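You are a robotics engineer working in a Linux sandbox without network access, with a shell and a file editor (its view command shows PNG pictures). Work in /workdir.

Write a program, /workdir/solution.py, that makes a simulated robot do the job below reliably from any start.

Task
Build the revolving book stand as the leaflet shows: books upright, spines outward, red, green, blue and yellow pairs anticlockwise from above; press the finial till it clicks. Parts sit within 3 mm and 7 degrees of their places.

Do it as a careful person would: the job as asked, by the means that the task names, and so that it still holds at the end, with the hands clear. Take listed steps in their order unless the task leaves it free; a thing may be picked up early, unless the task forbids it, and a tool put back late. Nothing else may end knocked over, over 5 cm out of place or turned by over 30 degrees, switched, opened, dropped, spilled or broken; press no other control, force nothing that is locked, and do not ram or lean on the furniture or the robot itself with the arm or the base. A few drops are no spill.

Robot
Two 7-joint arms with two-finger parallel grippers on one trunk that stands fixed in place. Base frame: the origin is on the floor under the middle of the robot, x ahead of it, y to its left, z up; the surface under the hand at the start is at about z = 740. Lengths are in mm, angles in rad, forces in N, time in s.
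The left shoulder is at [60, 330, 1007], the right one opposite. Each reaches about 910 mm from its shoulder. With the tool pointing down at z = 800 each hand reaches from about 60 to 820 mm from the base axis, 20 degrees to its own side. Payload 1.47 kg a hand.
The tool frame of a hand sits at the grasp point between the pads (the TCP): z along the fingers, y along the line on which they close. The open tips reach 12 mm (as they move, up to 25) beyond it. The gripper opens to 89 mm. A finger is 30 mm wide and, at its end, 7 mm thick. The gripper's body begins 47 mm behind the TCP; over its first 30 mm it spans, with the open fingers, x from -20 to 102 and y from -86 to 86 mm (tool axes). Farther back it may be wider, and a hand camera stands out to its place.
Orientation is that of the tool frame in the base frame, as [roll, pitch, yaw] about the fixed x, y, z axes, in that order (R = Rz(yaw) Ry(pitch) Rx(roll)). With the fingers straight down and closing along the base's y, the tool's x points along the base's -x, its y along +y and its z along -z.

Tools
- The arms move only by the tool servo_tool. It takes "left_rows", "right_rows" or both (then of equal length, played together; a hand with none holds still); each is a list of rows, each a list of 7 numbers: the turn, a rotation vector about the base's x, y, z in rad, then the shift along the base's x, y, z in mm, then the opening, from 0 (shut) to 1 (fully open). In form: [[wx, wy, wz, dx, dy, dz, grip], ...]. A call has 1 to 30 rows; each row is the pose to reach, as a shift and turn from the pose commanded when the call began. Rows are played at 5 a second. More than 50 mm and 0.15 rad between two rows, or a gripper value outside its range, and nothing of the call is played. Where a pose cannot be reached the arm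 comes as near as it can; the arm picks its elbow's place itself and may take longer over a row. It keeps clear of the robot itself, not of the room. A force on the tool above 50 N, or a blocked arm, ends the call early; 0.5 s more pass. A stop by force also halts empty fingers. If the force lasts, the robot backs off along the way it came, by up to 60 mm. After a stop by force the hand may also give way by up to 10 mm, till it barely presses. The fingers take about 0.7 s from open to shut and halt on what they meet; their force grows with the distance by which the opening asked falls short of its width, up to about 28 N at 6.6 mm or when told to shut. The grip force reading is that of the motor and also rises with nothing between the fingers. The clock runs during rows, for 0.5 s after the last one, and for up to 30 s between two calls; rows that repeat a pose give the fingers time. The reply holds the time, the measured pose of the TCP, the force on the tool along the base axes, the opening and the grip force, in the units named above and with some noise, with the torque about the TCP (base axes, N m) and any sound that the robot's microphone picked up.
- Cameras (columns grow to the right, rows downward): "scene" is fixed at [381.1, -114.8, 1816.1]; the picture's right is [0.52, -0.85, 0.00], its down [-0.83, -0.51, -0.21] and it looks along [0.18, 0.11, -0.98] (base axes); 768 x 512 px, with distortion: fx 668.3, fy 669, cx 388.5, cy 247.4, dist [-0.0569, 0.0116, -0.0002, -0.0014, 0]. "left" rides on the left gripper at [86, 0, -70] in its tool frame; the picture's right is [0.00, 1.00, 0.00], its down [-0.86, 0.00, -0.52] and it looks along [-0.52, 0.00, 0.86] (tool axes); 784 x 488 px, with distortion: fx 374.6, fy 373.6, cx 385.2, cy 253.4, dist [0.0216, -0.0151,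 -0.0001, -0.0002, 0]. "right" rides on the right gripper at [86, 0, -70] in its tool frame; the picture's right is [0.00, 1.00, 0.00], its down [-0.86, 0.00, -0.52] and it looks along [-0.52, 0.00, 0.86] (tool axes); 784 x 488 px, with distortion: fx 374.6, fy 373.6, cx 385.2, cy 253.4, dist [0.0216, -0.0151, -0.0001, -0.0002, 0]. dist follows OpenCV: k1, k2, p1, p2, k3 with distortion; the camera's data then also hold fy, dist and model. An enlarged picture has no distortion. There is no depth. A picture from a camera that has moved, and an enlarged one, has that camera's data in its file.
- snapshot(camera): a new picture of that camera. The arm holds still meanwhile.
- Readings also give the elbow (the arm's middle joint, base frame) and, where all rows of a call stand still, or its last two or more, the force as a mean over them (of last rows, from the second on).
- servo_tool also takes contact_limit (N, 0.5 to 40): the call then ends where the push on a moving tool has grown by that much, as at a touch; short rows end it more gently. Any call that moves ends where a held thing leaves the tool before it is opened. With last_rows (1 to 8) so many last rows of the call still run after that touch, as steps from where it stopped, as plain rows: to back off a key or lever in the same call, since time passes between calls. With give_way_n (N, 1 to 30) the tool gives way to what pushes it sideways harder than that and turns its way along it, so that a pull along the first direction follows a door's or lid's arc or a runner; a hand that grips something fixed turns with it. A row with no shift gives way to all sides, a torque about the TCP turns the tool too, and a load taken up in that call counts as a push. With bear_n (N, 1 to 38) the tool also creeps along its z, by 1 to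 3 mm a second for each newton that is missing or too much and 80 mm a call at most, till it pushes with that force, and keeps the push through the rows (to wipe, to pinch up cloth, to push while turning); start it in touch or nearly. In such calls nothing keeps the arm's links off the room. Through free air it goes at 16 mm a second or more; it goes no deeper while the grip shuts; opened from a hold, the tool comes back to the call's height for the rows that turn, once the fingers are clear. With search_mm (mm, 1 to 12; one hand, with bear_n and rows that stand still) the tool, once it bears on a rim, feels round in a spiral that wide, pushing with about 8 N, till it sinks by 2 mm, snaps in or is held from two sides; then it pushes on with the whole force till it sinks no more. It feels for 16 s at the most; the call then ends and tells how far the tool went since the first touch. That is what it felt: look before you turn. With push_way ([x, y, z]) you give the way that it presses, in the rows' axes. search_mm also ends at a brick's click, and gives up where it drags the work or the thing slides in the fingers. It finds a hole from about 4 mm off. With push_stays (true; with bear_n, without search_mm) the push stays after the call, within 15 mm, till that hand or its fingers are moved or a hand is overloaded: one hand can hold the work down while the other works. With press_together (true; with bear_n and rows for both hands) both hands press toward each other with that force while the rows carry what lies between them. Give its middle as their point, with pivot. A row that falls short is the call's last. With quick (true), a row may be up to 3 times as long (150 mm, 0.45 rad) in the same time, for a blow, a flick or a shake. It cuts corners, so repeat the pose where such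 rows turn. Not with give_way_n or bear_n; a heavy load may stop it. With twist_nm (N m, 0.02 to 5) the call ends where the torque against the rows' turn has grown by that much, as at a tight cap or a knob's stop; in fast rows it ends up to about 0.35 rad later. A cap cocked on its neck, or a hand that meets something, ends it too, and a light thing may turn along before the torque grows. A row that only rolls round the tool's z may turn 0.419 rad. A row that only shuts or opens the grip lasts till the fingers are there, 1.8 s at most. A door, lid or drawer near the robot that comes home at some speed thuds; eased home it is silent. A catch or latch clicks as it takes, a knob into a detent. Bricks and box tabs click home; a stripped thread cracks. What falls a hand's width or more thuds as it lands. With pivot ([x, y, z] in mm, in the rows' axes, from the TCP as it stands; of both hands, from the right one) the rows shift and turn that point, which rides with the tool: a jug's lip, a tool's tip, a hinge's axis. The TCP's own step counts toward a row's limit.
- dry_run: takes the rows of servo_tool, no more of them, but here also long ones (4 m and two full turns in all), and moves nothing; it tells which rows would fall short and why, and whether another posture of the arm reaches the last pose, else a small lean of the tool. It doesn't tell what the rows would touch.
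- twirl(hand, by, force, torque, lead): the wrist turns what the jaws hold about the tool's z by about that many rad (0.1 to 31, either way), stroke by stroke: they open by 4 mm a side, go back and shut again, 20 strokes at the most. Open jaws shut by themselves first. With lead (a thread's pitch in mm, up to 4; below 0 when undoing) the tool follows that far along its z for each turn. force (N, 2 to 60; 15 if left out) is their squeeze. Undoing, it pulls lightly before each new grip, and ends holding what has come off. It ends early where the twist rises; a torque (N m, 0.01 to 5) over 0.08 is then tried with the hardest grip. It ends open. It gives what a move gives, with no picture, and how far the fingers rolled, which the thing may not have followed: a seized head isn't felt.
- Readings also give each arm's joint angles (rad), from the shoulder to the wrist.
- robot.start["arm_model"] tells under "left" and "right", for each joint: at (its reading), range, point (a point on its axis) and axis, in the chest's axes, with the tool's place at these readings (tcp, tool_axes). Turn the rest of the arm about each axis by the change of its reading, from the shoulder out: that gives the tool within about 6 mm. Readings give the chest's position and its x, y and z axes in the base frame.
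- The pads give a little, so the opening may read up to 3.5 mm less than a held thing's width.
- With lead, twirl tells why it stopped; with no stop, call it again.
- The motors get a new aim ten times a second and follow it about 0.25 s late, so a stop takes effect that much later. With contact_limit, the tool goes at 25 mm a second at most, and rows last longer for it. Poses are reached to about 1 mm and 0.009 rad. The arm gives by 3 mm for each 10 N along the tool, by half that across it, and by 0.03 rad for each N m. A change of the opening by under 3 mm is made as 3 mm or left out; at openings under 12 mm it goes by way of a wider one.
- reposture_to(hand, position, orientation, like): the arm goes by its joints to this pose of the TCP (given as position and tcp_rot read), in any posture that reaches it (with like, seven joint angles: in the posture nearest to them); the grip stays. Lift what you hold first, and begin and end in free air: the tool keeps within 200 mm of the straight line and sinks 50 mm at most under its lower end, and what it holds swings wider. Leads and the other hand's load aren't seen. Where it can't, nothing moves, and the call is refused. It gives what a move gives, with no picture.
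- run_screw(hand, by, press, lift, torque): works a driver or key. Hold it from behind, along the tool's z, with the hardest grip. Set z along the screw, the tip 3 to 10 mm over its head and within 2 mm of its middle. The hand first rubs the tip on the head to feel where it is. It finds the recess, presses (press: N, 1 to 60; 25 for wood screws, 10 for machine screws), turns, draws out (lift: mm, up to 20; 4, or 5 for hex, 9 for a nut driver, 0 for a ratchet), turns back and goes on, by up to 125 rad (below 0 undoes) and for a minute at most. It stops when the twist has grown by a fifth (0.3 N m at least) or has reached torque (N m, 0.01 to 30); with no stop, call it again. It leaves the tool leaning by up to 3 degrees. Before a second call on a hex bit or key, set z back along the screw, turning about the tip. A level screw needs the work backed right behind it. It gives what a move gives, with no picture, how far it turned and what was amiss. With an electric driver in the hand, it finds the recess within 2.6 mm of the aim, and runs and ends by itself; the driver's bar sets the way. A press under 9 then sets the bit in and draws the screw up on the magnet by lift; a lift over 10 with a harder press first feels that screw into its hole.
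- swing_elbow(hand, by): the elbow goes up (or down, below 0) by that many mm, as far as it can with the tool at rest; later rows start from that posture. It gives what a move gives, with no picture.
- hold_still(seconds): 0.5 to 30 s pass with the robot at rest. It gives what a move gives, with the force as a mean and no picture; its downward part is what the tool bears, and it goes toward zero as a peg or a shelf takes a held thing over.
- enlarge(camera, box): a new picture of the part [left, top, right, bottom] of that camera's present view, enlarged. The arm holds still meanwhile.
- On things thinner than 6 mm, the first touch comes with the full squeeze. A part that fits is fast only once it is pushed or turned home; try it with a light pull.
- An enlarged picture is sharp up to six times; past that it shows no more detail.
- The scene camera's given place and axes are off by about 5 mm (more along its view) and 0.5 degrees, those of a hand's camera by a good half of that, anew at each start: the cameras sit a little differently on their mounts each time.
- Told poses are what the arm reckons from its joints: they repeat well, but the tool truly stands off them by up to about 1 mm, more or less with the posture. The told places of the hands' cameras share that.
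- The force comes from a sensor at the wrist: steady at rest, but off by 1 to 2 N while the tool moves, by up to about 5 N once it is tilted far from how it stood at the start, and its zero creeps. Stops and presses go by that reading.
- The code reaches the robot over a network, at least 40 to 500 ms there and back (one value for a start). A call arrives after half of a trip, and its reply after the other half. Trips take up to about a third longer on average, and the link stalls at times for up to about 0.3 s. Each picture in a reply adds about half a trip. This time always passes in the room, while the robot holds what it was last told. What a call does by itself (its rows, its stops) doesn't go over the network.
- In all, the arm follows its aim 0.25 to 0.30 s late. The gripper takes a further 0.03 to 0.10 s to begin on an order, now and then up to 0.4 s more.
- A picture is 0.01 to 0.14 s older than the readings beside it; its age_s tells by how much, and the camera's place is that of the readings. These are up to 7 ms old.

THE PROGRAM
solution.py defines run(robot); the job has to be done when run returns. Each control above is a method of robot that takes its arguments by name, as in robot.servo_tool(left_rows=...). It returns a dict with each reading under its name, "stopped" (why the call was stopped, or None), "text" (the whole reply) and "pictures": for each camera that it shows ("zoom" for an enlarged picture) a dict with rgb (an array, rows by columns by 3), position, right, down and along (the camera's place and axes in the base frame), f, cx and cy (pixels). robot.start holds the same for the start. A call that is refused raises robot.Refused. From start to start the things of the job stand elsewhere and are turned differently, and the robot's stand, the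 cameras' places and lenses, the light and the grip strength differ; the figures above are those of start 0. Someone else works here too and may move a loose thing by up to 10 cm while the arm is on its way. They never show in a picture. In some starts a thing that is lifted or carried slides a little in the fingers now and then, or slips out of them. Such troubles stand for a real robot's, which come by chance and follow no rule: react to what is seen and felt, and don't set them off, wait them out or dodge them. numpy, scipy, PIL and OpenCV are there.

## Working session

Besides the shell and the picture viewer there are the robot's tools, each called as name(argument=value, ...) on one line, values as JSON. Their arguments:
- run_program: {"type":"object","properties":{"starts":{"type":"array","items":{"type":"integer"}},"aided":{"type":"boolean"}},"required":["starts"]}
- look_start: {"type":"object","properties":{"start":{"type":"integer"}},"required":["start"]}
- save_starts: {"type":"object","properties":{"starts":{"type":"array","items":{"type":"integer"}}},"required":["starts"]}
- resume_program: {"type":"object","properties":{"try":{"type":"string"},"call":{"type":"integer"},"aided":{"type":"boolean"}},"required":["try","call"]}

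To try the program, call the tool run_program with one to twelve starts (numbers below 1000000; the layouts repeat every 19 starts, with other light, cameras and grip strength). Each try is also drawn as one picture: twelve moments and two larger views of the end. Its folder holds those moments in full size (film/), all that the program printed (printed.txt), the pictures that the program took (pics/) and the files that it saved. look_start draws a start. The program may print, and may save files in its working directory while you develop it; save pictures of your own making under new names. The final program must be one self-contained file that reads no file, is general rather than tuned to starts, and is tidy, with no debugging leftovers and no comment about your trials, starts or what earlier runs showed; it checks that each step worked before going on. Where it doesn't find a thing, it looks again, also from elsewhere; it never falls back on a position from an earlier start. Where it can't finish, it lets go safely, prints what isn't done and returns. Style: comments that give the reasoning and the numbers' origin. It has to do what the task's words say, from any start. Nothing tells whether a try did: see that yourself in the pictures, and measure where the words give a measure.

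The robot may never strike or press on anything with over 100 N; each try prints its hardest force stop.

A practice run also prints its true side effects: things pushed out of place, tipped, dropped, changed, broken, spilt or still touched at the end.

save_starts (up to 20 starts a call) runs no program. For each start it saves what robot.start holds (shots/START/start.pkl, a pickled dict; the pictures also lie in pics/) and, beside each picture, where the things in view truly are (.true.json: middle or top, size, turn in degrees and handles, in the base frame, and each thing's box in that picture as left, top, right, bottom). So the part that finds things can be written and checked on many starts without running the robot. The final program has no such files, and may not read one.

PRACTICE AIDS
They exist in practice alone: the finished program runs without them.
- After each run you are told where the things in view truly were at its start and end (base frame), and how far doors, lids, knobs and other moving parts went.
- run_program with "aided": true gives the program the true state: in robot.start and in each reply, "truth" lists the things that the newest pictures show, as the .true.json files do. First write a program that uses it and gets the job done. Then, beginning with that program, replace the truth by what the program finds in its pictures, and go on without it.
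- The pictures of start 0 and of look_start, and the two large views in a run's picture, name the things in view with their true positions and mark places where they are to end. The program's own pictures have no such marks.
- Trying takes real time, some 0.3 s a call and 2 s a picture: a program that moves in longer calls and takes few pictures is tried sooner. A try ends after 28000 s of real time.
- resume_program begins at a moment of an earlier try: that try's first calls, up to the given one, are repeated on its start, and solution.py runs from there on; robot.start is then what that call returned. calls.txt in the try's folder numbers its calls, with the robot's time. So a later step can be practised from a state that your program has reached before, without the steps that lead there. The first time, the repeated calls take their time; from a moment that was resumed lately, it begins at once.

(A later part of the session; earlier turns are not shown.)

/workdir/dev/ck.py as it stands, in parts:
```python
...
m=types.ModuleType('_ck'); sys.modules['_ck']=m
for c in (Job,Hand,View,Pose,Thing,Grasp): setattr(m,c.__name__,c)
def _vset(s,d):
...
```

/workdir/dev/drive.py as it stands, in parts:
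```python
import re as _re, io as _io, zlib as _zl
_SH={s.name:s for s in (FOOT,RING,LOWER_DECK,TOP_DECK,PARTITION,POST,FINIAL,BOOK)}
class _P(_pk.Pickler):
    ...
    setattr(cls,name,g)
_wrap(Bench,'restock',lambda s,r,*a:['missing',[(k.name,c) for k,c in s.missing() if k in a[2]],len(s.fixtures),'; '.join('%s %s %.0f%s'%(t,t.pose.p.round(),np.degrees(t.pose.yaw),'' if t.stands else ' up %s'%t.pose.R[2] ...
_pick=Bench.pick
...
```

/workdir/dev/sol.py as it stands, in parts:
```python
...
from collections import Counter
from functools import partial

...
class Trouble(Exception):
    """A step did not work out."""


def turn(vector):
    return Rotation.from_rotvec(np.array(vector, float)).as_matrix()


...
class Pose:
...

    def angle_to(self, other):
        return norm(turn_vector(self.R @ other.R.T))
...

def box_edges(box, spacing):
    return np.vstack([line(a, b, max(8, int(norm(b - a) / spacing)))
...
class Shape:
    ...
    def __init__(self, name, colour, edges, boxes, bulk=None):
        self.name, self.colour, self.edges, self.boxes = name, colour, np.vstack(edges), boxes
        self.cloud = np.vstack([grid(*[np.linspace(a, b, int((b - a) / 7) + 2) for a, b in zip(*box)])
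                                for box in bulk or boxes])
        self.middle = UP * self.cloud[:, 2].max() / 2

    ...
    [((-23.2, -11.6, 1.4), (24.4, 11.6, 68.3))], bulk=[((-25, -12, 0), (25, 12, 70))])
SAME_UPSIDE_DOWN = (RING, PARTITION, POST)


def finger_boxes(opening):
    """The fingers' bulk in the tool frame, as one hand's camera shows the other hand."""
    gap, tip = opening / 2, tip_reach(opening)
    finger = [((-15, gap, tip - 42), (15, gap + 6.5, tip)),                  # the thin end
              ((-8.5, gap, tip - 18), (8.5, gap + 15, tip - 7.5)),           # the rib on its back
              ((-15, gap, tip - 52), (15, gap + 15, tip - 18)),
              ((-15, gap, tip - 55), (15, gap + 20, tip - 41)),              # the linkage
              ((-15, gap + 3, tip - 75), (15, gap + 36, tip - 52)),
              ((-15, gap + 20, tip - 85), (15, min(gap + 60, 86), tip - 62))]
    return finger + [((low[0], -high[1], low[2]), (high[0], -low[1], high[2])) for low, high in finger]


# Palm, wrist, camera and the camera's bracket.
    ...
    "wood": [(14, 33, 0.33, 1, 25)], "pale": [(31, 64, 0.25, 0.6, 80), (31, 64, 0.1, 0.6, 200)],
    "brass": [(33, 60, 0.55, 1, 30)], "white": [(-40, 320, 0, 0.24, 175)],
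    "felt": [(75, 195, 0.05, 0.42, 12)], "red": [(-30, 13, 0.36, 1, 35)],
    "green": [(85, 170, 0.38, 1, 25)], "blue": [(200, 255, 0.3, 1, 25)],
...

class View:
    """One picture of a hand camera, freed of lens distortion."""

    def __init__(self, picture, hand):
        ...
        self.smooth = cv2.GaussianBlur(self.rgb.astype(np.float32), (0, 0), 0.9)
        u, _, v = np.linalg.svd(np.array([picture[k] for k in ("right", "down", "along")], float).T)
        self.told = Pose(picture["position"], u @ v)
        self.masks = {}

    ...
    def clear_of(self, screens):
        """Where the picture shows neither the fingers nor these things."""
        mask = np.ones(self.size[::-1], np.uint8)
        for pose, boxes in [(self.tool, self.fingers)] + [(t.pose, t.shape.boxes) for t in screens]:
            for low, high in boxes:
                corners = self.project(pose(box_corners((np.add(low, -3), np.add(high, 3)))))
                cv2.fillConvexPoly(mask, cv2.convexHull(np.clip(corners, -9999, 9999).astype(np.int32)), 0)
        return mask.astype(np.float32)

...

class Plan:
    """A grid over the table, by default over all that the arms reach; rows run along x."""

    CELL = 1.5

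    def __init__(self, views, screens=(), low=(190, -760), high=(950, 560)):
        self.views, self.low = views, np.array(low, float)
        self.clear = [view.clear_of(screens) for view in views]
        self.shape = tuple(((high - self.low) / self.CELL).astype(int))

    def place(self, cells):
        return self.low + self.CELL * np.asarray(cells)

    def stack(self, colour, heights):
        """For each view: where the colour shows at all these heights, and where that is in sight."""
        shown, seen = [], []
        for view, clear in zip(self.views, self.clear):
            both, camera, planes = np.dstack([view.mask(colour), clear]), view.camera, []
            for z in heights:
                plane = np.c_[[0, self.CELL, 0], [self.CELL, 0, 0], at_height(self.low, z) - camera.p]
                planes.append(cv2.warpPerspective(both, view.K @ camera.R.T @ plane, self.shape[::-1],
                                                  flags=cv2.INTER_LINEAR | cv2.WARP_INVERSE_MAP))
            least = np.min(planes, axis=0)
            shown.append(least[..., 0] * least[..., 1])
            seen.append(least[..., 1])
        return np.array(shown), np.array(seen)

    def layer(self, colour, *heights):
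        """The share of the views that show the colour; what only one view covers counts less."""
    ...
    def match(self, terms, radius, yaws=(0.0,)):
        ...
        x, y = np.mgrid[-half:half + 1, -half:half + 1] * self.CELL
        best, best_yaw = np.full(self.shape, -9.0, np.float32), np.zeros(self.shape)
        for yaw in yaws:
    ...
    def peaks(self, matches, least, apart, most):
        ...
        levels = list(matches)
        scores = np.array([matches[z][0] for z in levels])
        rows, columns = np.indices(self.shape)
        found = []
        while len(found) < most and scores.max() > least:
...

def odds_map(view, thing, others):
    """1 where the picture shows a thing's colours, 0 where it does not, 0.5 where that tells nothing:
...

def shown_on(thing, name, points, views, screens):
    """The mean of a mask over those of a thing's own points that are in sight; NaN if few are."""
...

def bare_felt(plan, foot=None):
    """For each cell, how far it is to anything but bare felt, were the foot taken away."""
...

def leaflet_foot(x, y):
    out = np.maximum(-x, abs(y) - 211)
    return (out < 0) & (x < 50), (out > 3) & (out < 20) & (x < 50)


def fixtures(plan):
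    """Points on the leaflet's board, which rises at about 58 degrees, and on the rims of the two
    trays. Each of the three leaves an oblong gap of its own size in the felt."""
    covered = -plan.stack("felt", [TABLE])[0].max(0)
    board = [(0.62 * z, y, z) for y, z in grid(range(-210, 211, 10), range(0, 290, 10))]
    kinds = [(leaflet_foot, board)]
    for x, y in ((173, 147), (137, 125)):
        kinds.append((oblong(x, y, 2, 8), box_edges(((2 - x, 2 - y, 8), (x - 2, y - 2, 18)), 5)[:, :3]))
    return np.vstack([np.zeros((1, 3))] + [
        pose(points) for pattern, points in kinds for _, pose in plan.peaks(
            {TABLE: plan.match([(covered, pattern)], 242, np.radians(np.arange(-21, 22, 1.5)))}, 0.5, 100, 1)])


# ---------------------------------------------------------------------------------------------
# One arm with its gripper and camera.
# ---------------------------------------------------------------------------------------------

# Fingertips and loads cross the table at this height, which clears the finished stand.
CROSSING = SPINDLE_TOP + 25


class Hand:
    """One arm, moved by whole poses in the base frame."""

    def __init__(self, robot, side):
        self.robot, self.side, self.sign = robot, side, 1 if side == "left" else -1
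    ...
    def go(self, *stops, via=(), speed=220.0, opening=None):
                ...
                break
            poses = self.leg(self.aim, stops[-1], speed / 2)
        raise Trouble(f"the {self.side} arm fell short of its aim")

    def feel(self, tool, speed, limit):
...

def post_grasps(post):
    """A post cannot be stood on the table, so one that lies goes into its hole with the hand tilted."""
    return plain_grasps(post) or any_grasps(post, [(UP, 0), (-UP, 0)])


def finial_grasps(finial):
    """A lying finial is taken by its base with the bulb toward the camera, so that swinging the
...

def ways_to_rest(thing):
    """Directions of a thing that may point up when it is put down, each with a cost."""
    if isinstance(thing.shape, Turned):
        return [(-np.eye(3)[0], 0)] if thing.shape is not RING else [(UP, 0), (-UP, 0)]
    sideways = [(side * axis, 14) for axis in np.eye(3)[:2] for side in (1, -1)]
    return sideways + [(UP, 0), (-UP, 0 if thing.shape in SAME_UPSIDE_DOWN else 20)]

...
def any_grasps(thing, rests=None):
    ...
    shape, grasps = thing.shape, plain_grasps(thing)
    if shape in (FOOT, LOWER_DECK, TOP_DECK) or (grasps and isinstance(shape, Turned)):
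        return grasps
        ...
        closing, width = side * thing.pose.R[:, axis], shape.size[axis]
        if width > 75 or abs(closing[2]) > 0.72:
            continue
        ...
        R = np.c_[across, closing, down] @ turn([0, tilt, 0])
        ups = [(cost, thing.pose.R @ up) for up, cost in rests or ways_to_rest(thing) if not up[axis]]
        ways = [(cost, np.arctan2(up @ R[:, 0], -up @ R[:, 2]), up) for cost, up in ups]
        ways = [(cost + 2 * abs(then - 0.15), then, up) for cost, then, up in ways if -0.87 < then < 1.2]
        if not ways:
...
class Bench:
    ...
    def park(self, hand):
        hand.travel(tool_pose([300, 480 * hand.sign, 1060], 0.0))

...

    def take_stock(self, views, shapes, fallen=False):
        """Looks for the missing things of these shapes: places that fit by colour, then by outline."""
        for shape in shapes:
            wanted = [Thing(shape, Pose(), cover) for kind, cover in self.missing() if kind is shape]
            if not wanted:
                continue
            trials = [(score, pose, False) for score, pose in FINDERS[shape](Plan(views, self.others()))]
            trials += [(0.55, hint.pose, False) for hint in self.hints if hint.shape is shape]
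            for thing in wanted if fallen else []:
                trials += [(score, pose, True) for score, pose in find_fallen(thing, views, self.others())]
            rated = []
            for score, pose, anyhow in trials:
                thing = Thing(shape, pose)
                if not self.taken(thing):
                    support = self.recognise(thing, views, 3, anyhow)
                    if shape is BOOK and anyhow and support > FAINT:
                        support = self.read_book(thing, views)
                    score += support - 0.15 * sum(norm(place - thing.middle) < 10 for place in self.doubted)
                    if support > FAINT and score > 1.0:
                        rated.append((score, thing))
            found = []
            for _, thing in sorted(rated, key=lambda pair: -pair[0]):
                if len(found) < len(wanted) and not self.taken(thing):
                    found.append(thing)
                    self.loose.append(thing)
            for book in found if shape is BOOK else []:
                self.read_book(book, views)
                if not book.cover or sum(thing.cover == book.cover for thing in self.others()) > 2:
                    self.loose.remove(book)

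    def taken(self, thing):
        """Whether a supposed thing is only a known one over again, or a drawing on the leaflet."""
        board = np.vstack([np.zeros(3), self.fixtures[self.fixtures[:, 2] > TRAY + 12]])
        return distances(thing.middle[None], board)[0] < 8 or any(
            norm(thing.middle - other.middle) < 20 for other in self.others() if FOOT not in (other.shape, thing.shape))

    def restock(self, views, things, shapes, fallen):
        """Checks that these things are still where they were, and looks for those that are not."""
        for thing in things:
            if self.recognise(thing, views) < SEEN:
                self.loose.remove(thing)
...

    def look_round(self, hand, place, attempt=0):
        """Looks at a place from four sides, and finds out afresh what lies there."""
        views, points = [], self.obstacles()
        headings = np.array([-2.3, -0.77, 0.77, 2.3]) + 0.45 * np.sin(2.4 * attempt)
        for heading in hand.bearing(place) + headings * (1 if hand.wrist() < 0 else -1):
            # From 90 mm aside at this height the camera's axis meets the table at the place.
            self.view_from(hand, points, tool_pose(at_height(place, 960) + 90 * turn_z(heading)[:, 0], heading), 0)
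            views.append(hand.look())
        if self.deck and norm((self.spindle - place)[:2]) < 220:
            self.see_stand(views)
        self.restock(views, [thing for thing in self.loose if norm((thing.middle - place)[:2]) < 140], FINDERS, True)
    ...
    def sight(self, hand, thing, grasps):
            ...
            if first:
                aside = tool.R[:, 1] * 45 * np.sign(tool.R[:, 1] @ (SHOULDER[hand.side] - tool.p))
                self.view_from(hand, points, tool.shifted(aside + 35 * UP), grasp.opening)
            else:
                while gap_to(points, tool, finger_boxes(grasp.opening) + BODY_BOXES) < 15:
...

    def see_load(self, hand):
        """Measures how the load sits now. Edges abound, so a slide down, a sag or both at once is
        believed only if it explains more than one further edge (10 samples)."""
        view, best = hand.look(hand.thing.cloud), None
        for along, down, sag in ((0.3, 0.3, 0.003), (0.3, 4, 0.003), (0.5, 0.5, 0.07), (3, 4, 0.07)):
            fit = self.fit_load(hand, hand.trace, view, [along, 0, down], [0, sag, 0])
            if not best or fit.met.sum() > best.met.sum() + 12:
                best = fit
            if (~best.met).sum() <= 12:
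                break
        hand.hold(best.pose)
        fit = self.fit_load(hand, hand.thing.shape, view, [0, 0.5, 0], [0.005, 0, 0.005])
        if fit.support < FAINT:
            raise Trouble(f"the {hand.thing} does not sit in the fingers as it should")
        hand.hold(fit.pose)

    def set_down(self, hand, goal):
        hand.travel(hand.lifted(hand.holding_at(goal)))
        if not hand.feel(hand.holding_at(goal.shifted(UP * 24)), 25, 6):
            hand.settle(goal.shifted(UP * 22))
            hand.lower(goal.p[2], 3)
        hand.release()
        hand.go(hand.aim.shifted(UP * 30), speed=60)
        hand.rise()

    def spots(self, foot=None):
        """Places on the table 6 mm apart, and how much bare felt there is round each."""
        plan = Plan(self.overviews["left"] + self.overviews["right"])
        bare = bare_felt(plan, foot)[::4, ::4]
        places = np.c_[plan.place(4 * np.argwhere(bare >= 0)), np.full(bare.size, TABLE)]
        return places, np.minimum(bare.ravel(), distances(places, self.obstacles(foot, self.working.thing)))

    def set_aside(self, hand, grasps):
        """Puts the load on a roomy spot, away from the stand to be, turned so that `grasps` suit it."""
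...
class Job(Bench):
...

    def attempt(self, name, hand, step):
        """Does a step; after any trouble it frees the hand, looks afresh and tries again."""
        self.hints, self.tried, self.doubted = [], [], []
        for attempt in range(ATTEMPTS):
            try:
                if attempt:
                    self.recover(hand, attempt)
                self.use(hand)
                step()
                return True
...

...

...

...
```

```bash
cd /workdir && grep -n "fixtures\|Plan(" src/*.py | cut -c1-170; cat > /tmp/e.py <<'Q'
import sys; sys.path.insert(0,'dev')
from ed import *
# ---- base
sub(10,'''    def angle_to(self, other):''','''    def toward(self, other, share):
        return Pose(self.p + share * (other.p - self.p), turn(share * turn_vector(other.R @ self.R.T)) @ self.R)

    def angle_to(self, other):''')
# ---- view
sub(14,'''class View:
    """One picture''','''def camera_pose(picture):
    u, _, v = np.linalg.svd(np.array([picture[axis] for axis in ("right", "down", "along")], float).T)
    return Pose(picture["position"], u @ v)


class View:
    """One picture''')
sub(14,'''        u, _, v = np.linalg.svd(np.array([picture[k] for k in ("right", "down", "along")], float).T)
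        self.told = Pose(picture["position"], u @ v)
''','''        self.told = camera_pose(picture)
''')
# ---- hand
between(20,'    def look(self, points=None):','    def bearing','''    def look(self, points=None):
        """A new view. The arm still settles by some 0.3 mm after a move, which the camera's place tells."""
        picture = self.picture(points)
        camera = camera_pose(picture)
        self.from_camera = self.from_camera.toward(camera.inverse() @ self.pose, 0.1)
        self.note(camera @ self.from_camera)
        return View(picture, self)

    def picture(self, points):
        """Enlarged round the given points, if there are any."""
        if points is not None:
            pixels = self.wide.project((self.wide.tool @ self.pose.inverse())(points))
            size = np.array(self.wide.size, float)
            low, high = np.clip(pixels.min(0) - 25, 0, size), np.clip(pixels.max(0) + 25, 0, size)
            half = size / 2 * max(((high - low) / size).max(), 1 / 6)
            if half[0] < 0.45 * size[0]:
                middle = np.clip((low + high) / 2, half, size - half)
                box = np.r_[middle - half, middle + half].tolist()
                return self.robot.enlarge(camera=self.side, box=box)["pictures"]["zoom"]
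        return self.robot.snapshot(camera=self.side)["pictures"][self.side]

''')
sub(20,'''        self.pose = Pose(value("position"), Rotation.from_euler("xyz", value("tcp_rot")).as_matrix())
''','''        self.note(Pose(value("position"), Rotation.from_euler("xyz", value("tcp_rot")).as_matrix()))
''')
sub(20,'''("snap", "click"))
        if self.thing:
            self.thing.pose = self.pose @ self.held
''','''("snap", "click"))

    def note(self, pose):
        self.pose = pose
        if self.thing:
            self.thing.pose = pose @ self.held
''')
sub(20,'''        self.wide = View(robot.start["pictures"][side], self)
''','''        self.wide = View(robot.start["pictures"][side], self)
        self.from_camera = self.wide.told.inverse() @ self.pose
''')
sub(20,'''                self.aim = Pose(0.85 * self.aim.p + 0.15 * self.pose.p,
                                turn(0.15 * turn_vector(self.pose.R @ self.aim.R.T)) @ self.aim.R)
''','''                self.aim = self.aim.toward(self.pose, 0.15)
''')
# ---- bench
between(30,'    def see_load(self, hand):','    def set_down','''    def see_load(self, hand):
        """Measures how the load sits now. Edges abound, so a slide down, a sag or both at once is
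        believed only if it explains several further samples for each freedom that it takes."""
        view, rated = hand.look(hand.thing.cloud), []
        for doubt, along, down, sag in ((0, 0.2, 0.2, 0.002), (4, 0.2, 4, 0.002), (5, 0.4, 0.4, 0.07), (10, 3, 4, 0.07)):
            fit = self.fit_load(hand, hand.trace, view, [along, 0, down], [0, sag, 0])
            rated.append(((~fit.met).sum() + doubt if len(fit.met) else 999, fit.pose))
            if rated[-1][0] <= doubt + 4:
                break
        hand.hold(min(rated, key=lambda pair: pair[0])[1])
        fit = self.fit_load(hand, hand.thing.shape, view, [0, 0.4, 0], [0.005, 0, 0.005])
        if fit.support < FAINT:
            raise Trouble(f"the {hand.thing} does not sit in the fingers as it should")
        hand.hold(fit.pose)

    def put(self, hand, z, limit):
        """Lowers the load till it rests; True if that is at the height `z`. One that seems to stop
        short may only have slid down in the fingers."""
        hand.lower(z, limit)
        if hand.thing.pose.p[2] > z + 2.5:
            self.see_load(hand)
        return hand.thing.pose.p[2] < z + 3

''')
sub(20,'''        """Lowers the load till it rests; True if that is at the height `z`. Stops come 0.3 s late,
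        so the first and last millimetres, where a touch is likely, go slowly."""''','''        """Lowers the load till it rests, which should be at the height `z`. Stops come 0.3 s late,
        so the first and last millimetres, where a touch is likely, go slowly."""''')
sub(20,'''                break
        return self.thing.pose.p[2] < z + 3
''','''                break
''')
sub(40,"if hand.lower(z, 5):","if self.put(hand, z, 5):")
sub(40,"if hand.lower(goal.p[2]):","if self.put(hand, goal.p[2], 4):")
between(40,'    def see_foot(self, hand, yaw):','    def thread','''    def see_foot(self, hand, yaw):
        """Finds the spindle, with the load held aside so as not to hide it."""
        foot = self.wanted(FOOT)
        over = hand.holding_at(upright(at_height(self.spindle, CROSSING + 25 * (hand.thing.shape is RING)), yaw))
        hand.travel(hand.beside(over, hand.thing.shape.size[1] + 25))
        fit = self.fit(foot, [hand.look(foot.cloud)], 2.5, 0, 0, 0, upright(at_height(self.spindle, TABLE)))
        if fit.support < SEEN:
            self.loose.remove(foot)
            raise Trouble("the foot is not where it was")
        foot.pose = fit.pose

''')
sub(20,'''    def spare_reach(self, tool):''','''    def beside(self, tool, by):
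        """The pose shifted along its closing line, to the side nearer the shoulder."""
        return tool.shifted(tool.R[:, 1] * np.copysign(by, tool.R[:, 1] @ (SHOULDER[self.side] - tool.p)))

    def spare_reach(self, tool):''')
sub(30,'''                aside = tool.R[:, 1] * 45 * np.sign(tool.R[:, 1] @ (SHOULDER[hand.side] - tool.p))
                self.view_from(hand, points, tool.shifted(aside + 35 * UP), grasp.opening)
''','''                self.view_from(hand, points, hand.beside(tool, 45).shifted(35 * UP), grasp.opening)
''')
sub(40,"fit = self.fit(thing, [hand.look(thing.cloud)], 1, 1, 0.02, 0.02)","fit = self.fit(thing, [hand.look(thing.cloud)], 0.5, 0.5, 0.015, 0.015)")
between(40,'    def shelve(self, hand, seat):','    def see_book','''    def shelve(self, hand, seat):
        """Stands the book in the hand on the deck. It comes down leaning 2 degrees outward, onto the
        deck's edge, so that it settles inward when let go and cannot rock off."""
        self.hints.append(Thing(BOOK, self.deck.pose @ seat))
        seat = nudged(seat, [0, 0, 0, 0, 0.035, 0], BOOK.middle)
        self.carry(hand, self.deck.pose @ seat)
        self.see_load(hand)
        self.see_deck(hand)
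        hand.settle(self.deck.pose @ seat.shifted(UP * 92), 1.0)
        if hand.feel(hand.holding_at(self.deck.pose @ seat.shifted(UP * 9)), 25, 4):
            raise Trouble(f"the {hand.thing} met something on its way down")
        self.see_load(hand)
        self.see_deck(hand)
        hand.settle(self.deck.pose @ seat.shifted(UP * 5))
        if not self.put(hand, self.deck.pose(seat.p)[2], 3):
            raise Trouble(f"the {hand.thing} does not go down onto the deck")
        hand.release(30)
        hand.go(hand.aim.shifted((self.deck.pose @ seat).R[:, 0] * 8 + UP * 22), speed=60)

''')
Q
python3 /tmp/e.py
```

```text
src/16_find.py:235:def fixtures(plan):
src/30_bench.py:34:        self.fixtures = np.zeros((1, 3))
src/30_bench.py:51:        return np.vstack([thing.cloud for thing in self.others(*ignored)] + [self.fixtures])
src/30_bench.py:110:            trials = [(score, pose, False) for score, pose in FINDERS[shape](Plan(views, self.others()))]
src/30_bench.py:136:        board = np.vstack([np.zeros(3), self.fixtures[self.fixtures[:, 2] > TRAY + 12]])
src/30_bench.py:164:        self.fixtures = fixtures(Plan(self.overviews["left"] + self.overviews["right"]))
src/30_bench.py:372:        plan = Plan(self.overviews["left"] + self.overviews["right"])
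```

```bash
cd /workdir && cat > /tmp/e.py <<'Q'
import sys; sys.path.insert(0,'dev')
from ed import *
# ---- shapes
sub(12,'''def box_edges(box, spacing):''','''def box_points(box, spacing):
    return grid(*[np.linspace(a, b, int((b - a) / spacing) + 2) for a, b in zip(*box)])


def box_edges(box, spacing):''')
sub(12,'''        self.name, self.colour, self.edges, self.boxes = name, colour, np.vstack(edges), boxes
        self.cloud = np.vstack([grid(*[np.linspace(a, b, int((b - a) / 7) + 2) for a, b in zip(*box)])
                                for box in bulk or boxes])
''','''        self.name, self.colour, self.boxes = name, colour, boxes
        self.edges = np.vstack([np.zeros((0, 6)), *edges])
        self.cloud = np.vstack([box_points(box, 7) for box in bulk or boxes])
''')
sub(12,'''SAME_UPSIDE_DOWN = (RING, PARTITION, POST)

''','''SAME_UPSIDE_DOWN = (RING, PARTITION, POST)


def tray(x, y, racks):
    """The rim stands only 3 mm above the tray's floor, so it counts as barring fingers from outside only."""
    rim = [((-x, a, 0), (x, a + 5, 7)) for a in (-y, y - 5)] + [((a, -y, 0), (a + 5, y, 7)) for a in (-x, x - 5)]
    return Shape("tray", "pale", [], rim + racks)


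TRAYS = [tray(170, 145, [((x - 8, -110, 8), (x + 8, -70, 23)) for x in (-130, -88, -46, -4)]),
         tray(135, 125, [((-110, -105, 8), (-80, 105, 18))])]
LEAFLET = Shape("leaflet", "any", [], [((0, -210, 0), (2, 210, 330))])
LEAFLET_LEAN = 0.555

''')
# ---- view
sub(14,'''"white": [(-40, 320, 0, 0.24, 175)],
''','''"white": [(-40, 320, 0, 0.24, 175)], "grey": [(-40, 320, 0, 0.24, 80)],
''')
sub(14,'''                corners = self.project(pose(box_corners((np.add(low, -3), np.add(high, 3)))))
                cv2.fillConvexPoly(mask, cv2.convexHull(np.clip(corners, -9999, 9999).astype(np.int32)), 0)
''','''                points = pose(box_points((np.add(low, -3), np.add(high, 3)), 60))
                points = points[camera.inverse()(points)[:, 2] > 20]
                if len(points):
                    cv2.fillConvexPoly(mask, cv2.convexHull(self.project(points).astype(np.int32)), 0)
''')
sub(14,"        mask = np.ones(self.size[::-1], np.uint8)\n","        mask, camera = np.ones(self.size[::-1], np.uint8), self.camera\n")
# ---- find
between(16,'class Plan:','    def layer(','''class Plan:
    """A grid over all of the table that the arms reach; rows run along x."""

    CELL, LOW, SHAPE = 1.5, np.array([190.0, -760.0]), (506, 880)

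    def __init__(self, views, screens=(), area=1):
        self.views, self.area = views, area
        self.clear = [view.clear_of(screens) for view in views]

    @classmethod
    def place(cls, cells):
        return cls.LOW + cls.CELL * np.asarray(cells)

    @classmethod
    def warp(cls, view, z):
        """The map from cells at a height to a view's pixels."""
        return view.K @ view.camera.R.T @ np.c_[[0, cls.CELL, 0], [cls.CELL, 0, 0], at_height(cls.LOW, z) - view.camera.p]

    def stack(self, colour, heights):
        """For each view: where the colour shows at all these heights, and where that is in sight."""
        least = np.array([np.min([cv2.warpPerspective(np.dstack([view.mask(colour), clear]), self.warp(view, z),
                                                      self.SHAPE[::-1], flags=cv2.INTER_LINEAR | cv2.WARP_INVERSE_MAP)
                                  for z in heights], axis=0) for view, clear in zip(self.views, self.clear)])
        return least[..., 0] * least[..., 1], least[..., 1]

''')
sub(16,"np.full(self.shape, -9.0, np.float32), np.zeros(self.shape)","np.full(self.SHAPE, -9.0, np.float32), np.zeros(self.SHAPE)")
sub(16,'''        scores = np.array([matches[z][0] for z in levels])
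        rows, columns = np.indices(self.shape)
''','''        scores = np.array([matches[z][0] for z in levels]) * self.area
        rows, columns = np.indices(self.SHAPE)
''')
between(16,'def odds_map(','def shown_on(','''def votes_map(view, colour, known, rivals, area):
    """1 where a picture shows a colour that no known thing accounts for, -1 where it does not, and
    0 where that tells nothing, as a known thing or one of the `rivals` colours may be in front."""
    on_table = cv2.warpPerspective(area, Plan.warp(view, TABLE), view.size)
    unclaimed = view.clear_of([thing for thing in known if {colour, "any"} & set(thing.colours)])
    absent = 1 - np.max([view.mask(name) for name in {colour, *rivals}], axis=0)
    votes = view.mask(colour) * unclaimed * on_table - absent * view.clear_of(known)
    return np.pad(cv2.GaussianBlur(votes, (0, 0), 2)[1:-1, 1:-1], 1)


def patches(thing):
    """A thing's colours, each with points about its middle that show it, the ways these face, and
    how much it says to see that colour. Pages in shade are as grey as the tray."""
    shape = thing.shape
    if shape is not BOOK:
        points = 0.9 * (shape.cloud[Fit.DICE.permutation(len(shape.cloud))[:50]] - shape.middle)
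        return [(shape.colour, points, 0 * points, 1)]
    bound = np.vstack([grid((-21, -7, 7, 21), (-12, 12), (-31, -10, 10, 31)), grid((25,), (-8, 8), (-31, 0, 31))])
    pages = np.vstack([grid((-18, 0, 17), (-6, 6), (-35, 35)), grid((-25,), (-6, 6), (-28, 0, 28))])
    return [(colour, points, np.trunc(points / (25, 12, 35)), worth)
            for colour, points, worth in ((thing.cover, bound, 1), ("grey", pages, 0.4))]


def find_fallen(thing, views, known, rivals, area):
    """Poses of a thing that may lie anyhow: it has to fill, and stay inside, its colour's patch in
    every view. Random poses are tried where the patches meet, and the best are bred on."""
    parts, dice = patches(thing), Fit.DICE
    maps = [[np.minimum(votes_map(view, colour, known, rivals, area), worth) for colour, _, _, worth in parts]
            for view in views]
    halo = grid(*[(-1, 0, 1)] * 3)[::2] * (thing.shape.size / 2 + 12)

    def votes(view, layer, points):
        u, v = np.clip(view.project(points.reshape(-1, 3)) + 0.5, 0, np.subtract(view.size, 1)).astype(int).T
        return layer[v, u].reshape(points.shape[:-1])

    def rate(middles, turns):
        total = count = spill = 0
        for view, layers in zip(views, maps):
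            eyes = np.einsum("ni,nij->nj", view.camera.p - middles, turns)
            for layer, (_, points, normals, _) in zip(layers, parts):
                facing = eyes @ normals.T >= 40 * abs(normals).sum(1)
                total += (votes(view, layer, middles[:, None] + points @ turns.transpose(0, 2, 1)) * facing).sum(1)
                count += facing.sum(1)
            spill += np.maximum(votes(view, layers[0], middles[:, None] + halo @ turns.transpose(0, 2, 1)), 0).mean(1)
        sunk = np.maximum(TABLE - middles[:, 2] - (turns[:, 2] @ parts[0][1].T).min(1), 0)
        return total / count - 0.5 * spill / len(views) - 0.02 * sunk

    cells = Plan.place(4 * np.argwhere(area[::4, ::4]))
    space = np.vstack([np.c_[cells, np.full(len(cells), TABLE + z)] for z in (4, 12, 22, 34, 47, 65, 90, 125)])
    cast = np.array([[votes(view, layer, space) for layer in layers] for view, layers in zip(views, maps)], float)
    promise = np.maximum(cast.max(1).sum(0) - 0.7, 0) ** 3 * (cast[:, 0].max(0) > 0.5)
    if not promise.any():
        return []
    count = 6000
    squarely = Rotation.create_group("O").as_matrix()[dice.integers(24, size=count)]
    turns = turn(dice.normal(size=(count, 3)) * dice.random((count, 1)) ** 2) @ turn(
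        UP * dice.uniform(0, 2 * PI, (count, 1))) @ squarely
    middles = dice.choice(space, count, p=promise / promise.sum())
    scores, found = rate(middles, turns), []
    for _ in range(30):
        middle, R = middles[scores.argmax()], turns[scores.argmax()]
        # Later picks are steered toward other places.
        scores[scores.argmax()] = -9
        scores -= 0.02 * (np.linalg.norm(middles - middle, axis=1) < 40)
        for size in (1, 1, 0.7, 0.5, 0.35, 0.25, 0.15, 0.1):
            steps = np.vstack([np.zeros(6), dice.normal(size=(100, 6))]) * size
            brood = middle + 7 * steps[:, :3], turn(0.25 * steps[:, 3:]) @ R
            rated = rate(*brood)
            middle, R = (trials[rated.argmax()] for trials in brood)
        found.append((rated.max(), Pose(middle - R @ thing.shape.middle, R)))
    found.sort(key=lambda pair: -pair[0])
    return [(0.4 + 0.5 * score, pose) for score, pose in found[:10] if score > 0.1]


''')
between(16,'def bare_felt(',None,'''def leaflet_foot(x, y):
    out = np.maximum(-x, abs(y) - 211)
    return (out < 0) & (x < 50), (out > 3) & (out < 20) & (x < 50)


class Table:
    """What stays put: the top's extent, and the leaflet's board and the two trays, each of which
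    leaves an oblong gap of its own size in the felt."""

    def __init__(self, views):
        plan = Plan(views)
        felt = plan.stack("felt", [TABLE])[0].max(0)
        self.felt = np.uint8(cv2.medianBlur(felt, 5) > 0.5)
        wide = cv2.erode(np.uint8(plan.layer("felt", TABLE) > 0.5), np.ones((15, 15), np.uint8))
        hull = cv2.convexHull(cv2.findNonZero(cv2.dilate(wide, np.ones((21, 21), np.uint8))))
        self.area = cv2.fillConvexPoly(np.zeros(Plan.SHAPE, np.float32), hull, 1)

        def find(pattern):
            match = plan.match([(-felt, pattern)], 242, np.radians(np.arange(-21, 22, 1.5)))
            return [pose for _, pose in plan.peaks({TABLE: match}, 0.5, 100, 1)]
        self.fixtures = [Thing(LEAFLET, pose @ Pose(R=turn([0, LEAFLET_LEAN, 0]))) for pose in find(leaflet_foot)]
        self.fixtures += [Thing(shape, pose) for shape in TRAYS for pose in find(oblong(*shape.size[:2] / 2, 2, 8))]

    def spots(self, foot=None):
        """Places 6 mm apart, and how far each is from anything but bare felt, were the foot taken away."""
        places = Plan.place(np.dstack(np.indices(Plan.SHAPE)))
        felt = self.felt | (np.linalg.norm(places - foot.pose.p[:2], axis=2) < 75) if foot else self.felt
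        bare = cv2.distanceTransform(np.pad(felt[1:-1, 1:-1], 1), cv2.DIST_L2, 5)[::4, ::4].ravel() * Plan.CELL
        return np.c_[places[::4, ::4].reshape(-1, 2), np.full(len(bare), TABLE)], bare
''')
# ---- bench
sub(30,'''        self.fixtures = np.zeros((1, 3))
        self.deck = None   ''','''        self.table = None
        self.deck = None   ''')
sub(30,"for thing in self.others(*ignored)] + [self.fixtures])","for thing in self.others(*ignored) + self.table.fixtures])")
sub(30,'''self.fixtures = fixtures(Plan(self.overviews["left"] + self.overviews["right"]))''','''self.table = Table(self.overviews["left"] + self.overviews["right"])''')
between(30,'    def take_stock(','    def restock(','''    def take_stock(self, views, shapes, fallen=False):
        """Looks for the missing things of these shapes: places that fit by colour, then by outline."""
        for shape in shapes:
            wanted = [cover for kind, cover in self.missing() if kind is shape]
            if not wanted:
                continue
            plan = Plan(views, self.others(), self.table.area)
            trials = [(score, pose, False) for score, pose in FINDERS[shape](plan)]
            trials += [(0.55, hint.pose, False) for hint in self.hints if hint.shape is shape]
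            for cover in set(wanted) if fallen else []:
                rivals = {other for _, other in self.missing()} - {cover, None}
                trials += [(score, pose, True) for score, pose in find_fallen(
                    Thing(shape, Pose(), cover), views, self.others() + self.table.fixtures, rivals, self.table.area)]
            rated = []
            for score, pose, anyhow in trials:
                thing = Thing(shape, pose)
                if not self.taken(thing):
                    support = self.recognise(thing, views, 3, anyhow)
                    if shape is BOOK and anyhow and support > FAINT:
                        support = self.read_book(thing, views)
                    # One view alone is easily fooled, as by a tray's rim seen end on.
                    score += support - 0.3 * max(1.8 - sum(view.sees(thing.cloud).mean() for view in views), 0)
                    score -= 0.15 * sum(norm(place - thing.middle) < 10 for place in self.doubted)
                    if support > FAINT and score > 1.0:
                        rated.append((score, thing))
            found = []
            for _, thing in sorted(rated, key=lambda pair: -pair[0]):
                if len(found) < len(wanted) and not self.taken(thing):
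                    found.append(thing)
                    self.loose.append(thing)
            for book in found if shape is BOOK else []:
                self.read_book(book, views)
                if not book.cover or sum(thing.cover == book.cover for thing in self.others()) > 2:
                    self.loose.remove(book)

    def taken(self, thing):
        """Whether a supposed thing is only a known one over again, or a drawing on the leaflet."""
        return any(distances(thing.middle[None], other.cloud)[0] < 8 if other.shape is LEAFLET
                   else norm(thing.middle - other.middle) < 20 and FOOT not in (other.shape, thing.shape)
                   for other in self.others() + self.table.fixtures if other.shape not in TRAYS)

''')
between(30,'    def spots(self, foot=None):','    def set_aside','''    def spots(self, foot=None):
        """Places on the table, and how much bare felt there is round each."""
        places, bare = self.table.spots(foot)
        return places, np.minimum(bare, distances(places, self.obstacles(foot, self.working.thing)))

''')
between(30,'    def look_round(self','        if self.deck and norm','''    def look_round(self, hand, place, attempt=0):
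        """Looks at a place from four sides, and finds out afresh what lies there."""
        views, points = [], self.obstacles()
        headings = np.array([-2.3, -0.77, 0.77, 2.3]) + 0.45 * np.sin(2.4 * attempt)
        for heading in hand.bearing(place) + headings * (1 if hand.wrist() < 0 else -1):
            # From 40 mm aside, the shut fingers hide only what lies 100 mm beyond the place.
            with suppress(OutOfReach):
                self.view_from(hand, points, tool_pose(at_height(place, 960) + 40 * turn_z(heading)[:, 0], heading), 0)
            views.append(hand.look())
''')
sub(30,"hand.travel(tool_pose([300, 480 * hand.sign, 1060], 0.0))","hand.travel(tool_pose([300, 570 * hand.sign, 1060], 0.0))")
sub(10,'''    """A step did not work out."""
''','''    """A step did not work out."""


class OutOfReach(Trouble):
    """An arm stopped short in free air."""
''')
sub(10,"from functools","from contextlib import suppress\nfrom functools")
sub(20,'''                break
            poses = self.leg(self.aim, stops[-1], speed / 2)
        raise Trouble(f"the {self.side} arm fell short of its aim")''','''                raise Trouble(f"the {self.side} arm met something")
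            poses = self.leg(self.aim, stops[-1], speed / 2)
        raise OutOfReach(f"the {self.side} arm fell short of its aim")''')
between(40,'    def attempt(self','        for looker in (hand','''    def attempt(self, name, hand, step):
        """Does a step; after any trouble it frees the hand, looks afresh and tries again."""
        self.hints, self.tried, self.doubted = [], [], []
        place = None
        for attempt in range(ATTEMPTS):
            idle = None
            try:
                if attempt and self.table:
                    self.recover(hand, place, attempt)
                self.use(hand)
                idle = hand.aim
                step()
                return True
            except (Trouble, self.robot.Refused) as trouble:
                print(f"{name}, attempt {attempt + 1}: {trouble}")
                self.tried += [self.trying] if self.trying else []
                self.trying = None
                if not attempt or idle not in (None, hand.aim):
                    place = self.working.pose.p
        return False

    def recover(self, hand, place, attempt):
        """Looks where the trouble arose, and over ever more of the table while a part is missing."""
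        self.free(self.working)
        self.use(hand)
        self.look_round(hand, place, attempt)
''')
sub(40,'''        self.calibrate_on(self.left, self.wanted(LOWER_DECK))
''','''        self.calibrate_on(self.left, self.wanted(LOWER_DECK))
        self.loose = [thing for thing in self.loose if thing.shape is LOWER_DECK or thing.shape in PARTS_OF["right"]]
''')
sub(40,'''        self.calibrate_on(self.right, self.deck)
''','''        self.calibrate_on(self.right, self.deck)
        self.loose = [thing for thing in self.loose if thing.shape in PARTS_OF["left"]]
''')
sub(40,"hand.rise(max([TRAY + 70] + [thing.top for thing in self.others(hand.thing, *self.built)]) + 14)",
"""tops = [thing.top for thing in self.others(hand.thing, *self.built)]
        hand.rise(max([TRAY + 70] + tops + [TRAY + shape.size[2] for shape, _ in self.missing()]) + 14)""")
# ---- grasps
between(25,'def post_grasps(post):','def finial_grasps','''def post_grasps(post):
    """A post cannot be stood on the table, so one that has fallen goes into its hole with the hand tilted."""
    return plain_grasps(post) if post.pose.R[2, 2] > 0.99 else any_grasps(post, [(UP, 0), (-UP, 0)])


''')
between(25,'def ways_to_rest(thing):','    sideways =','''def ways_to_rest(thing):
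    """Directions of a thing that may point up when it is put down, each with a cost."""
    if isinstance(thing.shape, Turned):
        lying = -np.eye(3)[0]
        return [(up, 0) for up in {RING: (UP, -UP), FINIAL: (UP, lying), POST: (lying,)}[thing.shape]]
''')
between(25,'    if shape in (FOOT, LOWER_DECK, TOP_DECK) or','        if width > 75','''    if shape in (FOOT, LOWER_DECK, TOP_DECK):
        return grasps
    floor, cloud = thing.bottom + 1.2, thing.cloud
    pinches = list(enumerate(thing.pose.R.T))
    if isinstance(shape, Turned) and thing.stands:
        pinches = [(1, thing.pose.R @ turn_z(k * PI / 6)[:, 1]) for k in range(6)]
    for (axis, closing), side, tilt in itertools.product(pinches, (1, -1), (0, -0.45, 0.4, 0.75, 1.05)):
        closing, width = side * closing, shape.size[axis]
''')
sub(25,'''        ups = [(cost, thing.pose.R @ up) for up, cost in rests or ways_to_rest(thing) if not up[axis]]
        ways = [(cost, np.arctan2(up @ R[:, 0], -up @ R[:, 2]), up) for cost, up in ups]
''','''        ups = [(cost, thing.pose.R @ up) for up, cost in rests or ways_to_rest(thing)]
        ways = [(cost, np.arctan2(up @ R[:, 0], -up @ R[:, 2]), up) for cost, up in ups if abs(up @ closing) < 0.01]
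''')
Q
python3 /tmp/e.py && sed -i 's/len(s.fixtures)/len(s.table.fixtures)/; s/(FOOT,RING,LOWER_DECK,TOP_DECK,PARTITION,POST,FINIAL,BOOK)}/(FOOT,RING,LOWER_DECK,TOP_DECK,PARTITION,POST,FINIAL,BOOK,LEAFLET,*TRAYS)}/; s/(Job,Hand,View,Pose,Thing,Grasp)/(Job,Hand,View,Pose,Thing,Grasp,Table)/' dev/drive.py dev/ck.py && python3 - <<'Q'
import sys; sys.path.insert(0,'/workdir/dev')
from ed import *
sub(12,'def tray(x, y, racks):','def tray(name, x, y, racks):')
sub(12,'Shape("tray", "pale"','Shape(name, "pale"')
sub(12,'[tray(170, 145,','[tray("left tray", 170, 145,')
sub(12,'  tray(135, 125,','  tray("right tray", 135, 125,')
Q
dev/mk.sh; cat > dev/t_fall.py <<'Q'
from t_stock import *
import sol
def test(b,views,shapes):
    ff=sol.find_fallen
    def spy(*a):
        t=time.time(); r=ff(*a); print(' ',a[0],'%.1fs'%(time.time()-t),' | '.join('%.2f %s'%((s-.4)*2,p(a[0].shape.middle).round()) for s,p in r[:6])); return r
    sol.find_fallen=spy; n=len(b.loose); t=time.time()
    b.take_stock(views,shapes,True); sol.find_fallen=ff
    for x in b.loose[n:]: print('  ->',x,x.middle,'up',x.pose.R[2],'bottom %.1f'%x.bottom,'s %.2f'%b.recognise(x,views,1))
    print('  %.0fs'%(time.time()-t)); del b.loose[n:]
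if __name__=='__main__':
    b,T=load('013_start33'); b.review(b.right); b.review(b.left); print(b.missing(),[(t.shape.name,t.pose.p) for t in b.table.fixtures])
    cv2.imwrite('a.png',np.uint8(b.table.area*100+b.table.felt*150)[::-1,::-1])
    D=Dump('013_start33'); b.loose=[t for t in b.loose if t.shape in(BOOK,FINIAL,TOP_DECK)]
    def stand(b,deck,posts):
        b.built=[Thing(FOOT,upright(at_height(deck.p,740))),Thing(RING,upright(at_height(deck.p,758))),Thing(LOWER_DECK,deck)]+[Thing(PARTITION,deck@on_side(k,PARTITION_SEAT)) for k in range(4)]+[Thing(POST,deck@on_side(k,POST_SEAT)) for k in range(posts)]
    stand(b,upright([459.5,-128,766],np.radians(-7)),3)
    for v in (114,127,139): test(b,[D.view(i) for i in range(v,v+4)],[POST])
    b,T=load('013_start34'); b.review(b.right); b.review(b.left); print(b.missing())
    D=Dump('013_start34'); b.loose=[t for t in b.loose if t.shape in(FINIAL,TOP_DECK) or t.cover=='yellow']
    deck=upright([520.4,-68.9,766],np.radians(3)); stand(b,deck,4)
    b.built+=[Thing(BOOK,deck@on_side(s+2,seat),c) for s,c in enumerate(PAIRS) for seat in BOOK_SEATS][:5]
    for v in (173,177,181): test(b,[D.view(i) for i in range(v,v+4)],[BOOK])
Q
cd dev; export OMP_NUM_THREADS=1 OPENBLAS_NUM_THREADS=1; python3 t_fall.py
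```

```text
[(<sol.Turned object at 0x7f2b12542ea0>, None)] [('leaflet', array([ 947.5, -530.5,  740. ])), ('left tray', array([485.5, 135.5, 740. ])), ('right tray', array([ 473.5, -376. ,  740. ]))]
  post 0.8s 0.46 [ 513. -288.  782.] | 0.46 [ 514. -288.  782.] | 0.45 [ 514. -285.  774.] | 0.45 [ 511. -296.  750.] | 0.44 [ 508. -299.  750.] | 0.44 [ 511. -286.  775.]
  6s
  post 0.6s 0.60 [ 419. -342.  789.] | 0.59 [ 419. -343.  789.] | 0.59 [ 419. -342.  790.] | 0.59 [ 418. -342.  788.] | 0.58 [ 418. -341.  791.] | 0.58 [ 418. -342.  792.]
  -> post [ 421.04 -342.14  793.55] up [-0.36 -0.16  0.92] bottom 747.7 s 0.69
  5s
  post 0.6s 0.64 [ 421. -342.  787.] | 0.64 [ 421. -342.  787.] | 0.64 [ 420. -342.  786.] | 0.63 [ 420. -342.  790.] | 0.63 [ 420. -342.  790.] | 0.63 [ 420. -342.  789.]
  -> post [ 421.45 -342.11  793.22] up [ 0.38 -0.06  0.92] bottom 747.3 s 0.67
  6s
[]
  blue book 1.0s 0.12 [598. -29. 781.] | 0.12 [599. -29. 788.] | 0.11 [606. -93. 861.] | 0.11 [619. -85. 867.] | 0.11 [618. -87. 867.] | 0.11 [620. -83. 868.]
  8s
  blue book 0.9s 0.48 [ 596. -586.  780.] | 0.47 [ 590. -601.  790.] | 0.45 [ 600. -606.  818.] | 0.44 [ 594. -555.  792.] | 0.44 [ 601. -607.  775.] | 0.43 [ 593. -549.  802.]
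  7s
  blue book 0.9s 0.12 [636.  -7. 822.] | 0.12 [623.  -5. 827.] | 0.11 [639. -26. 769.] | 0.10 [622. -25. 768.]
  -> blue book [639.34 -23.39 766.56] up [-1.    0.01 -0.  ] bottom 741.3 s 0.70
  6s
```

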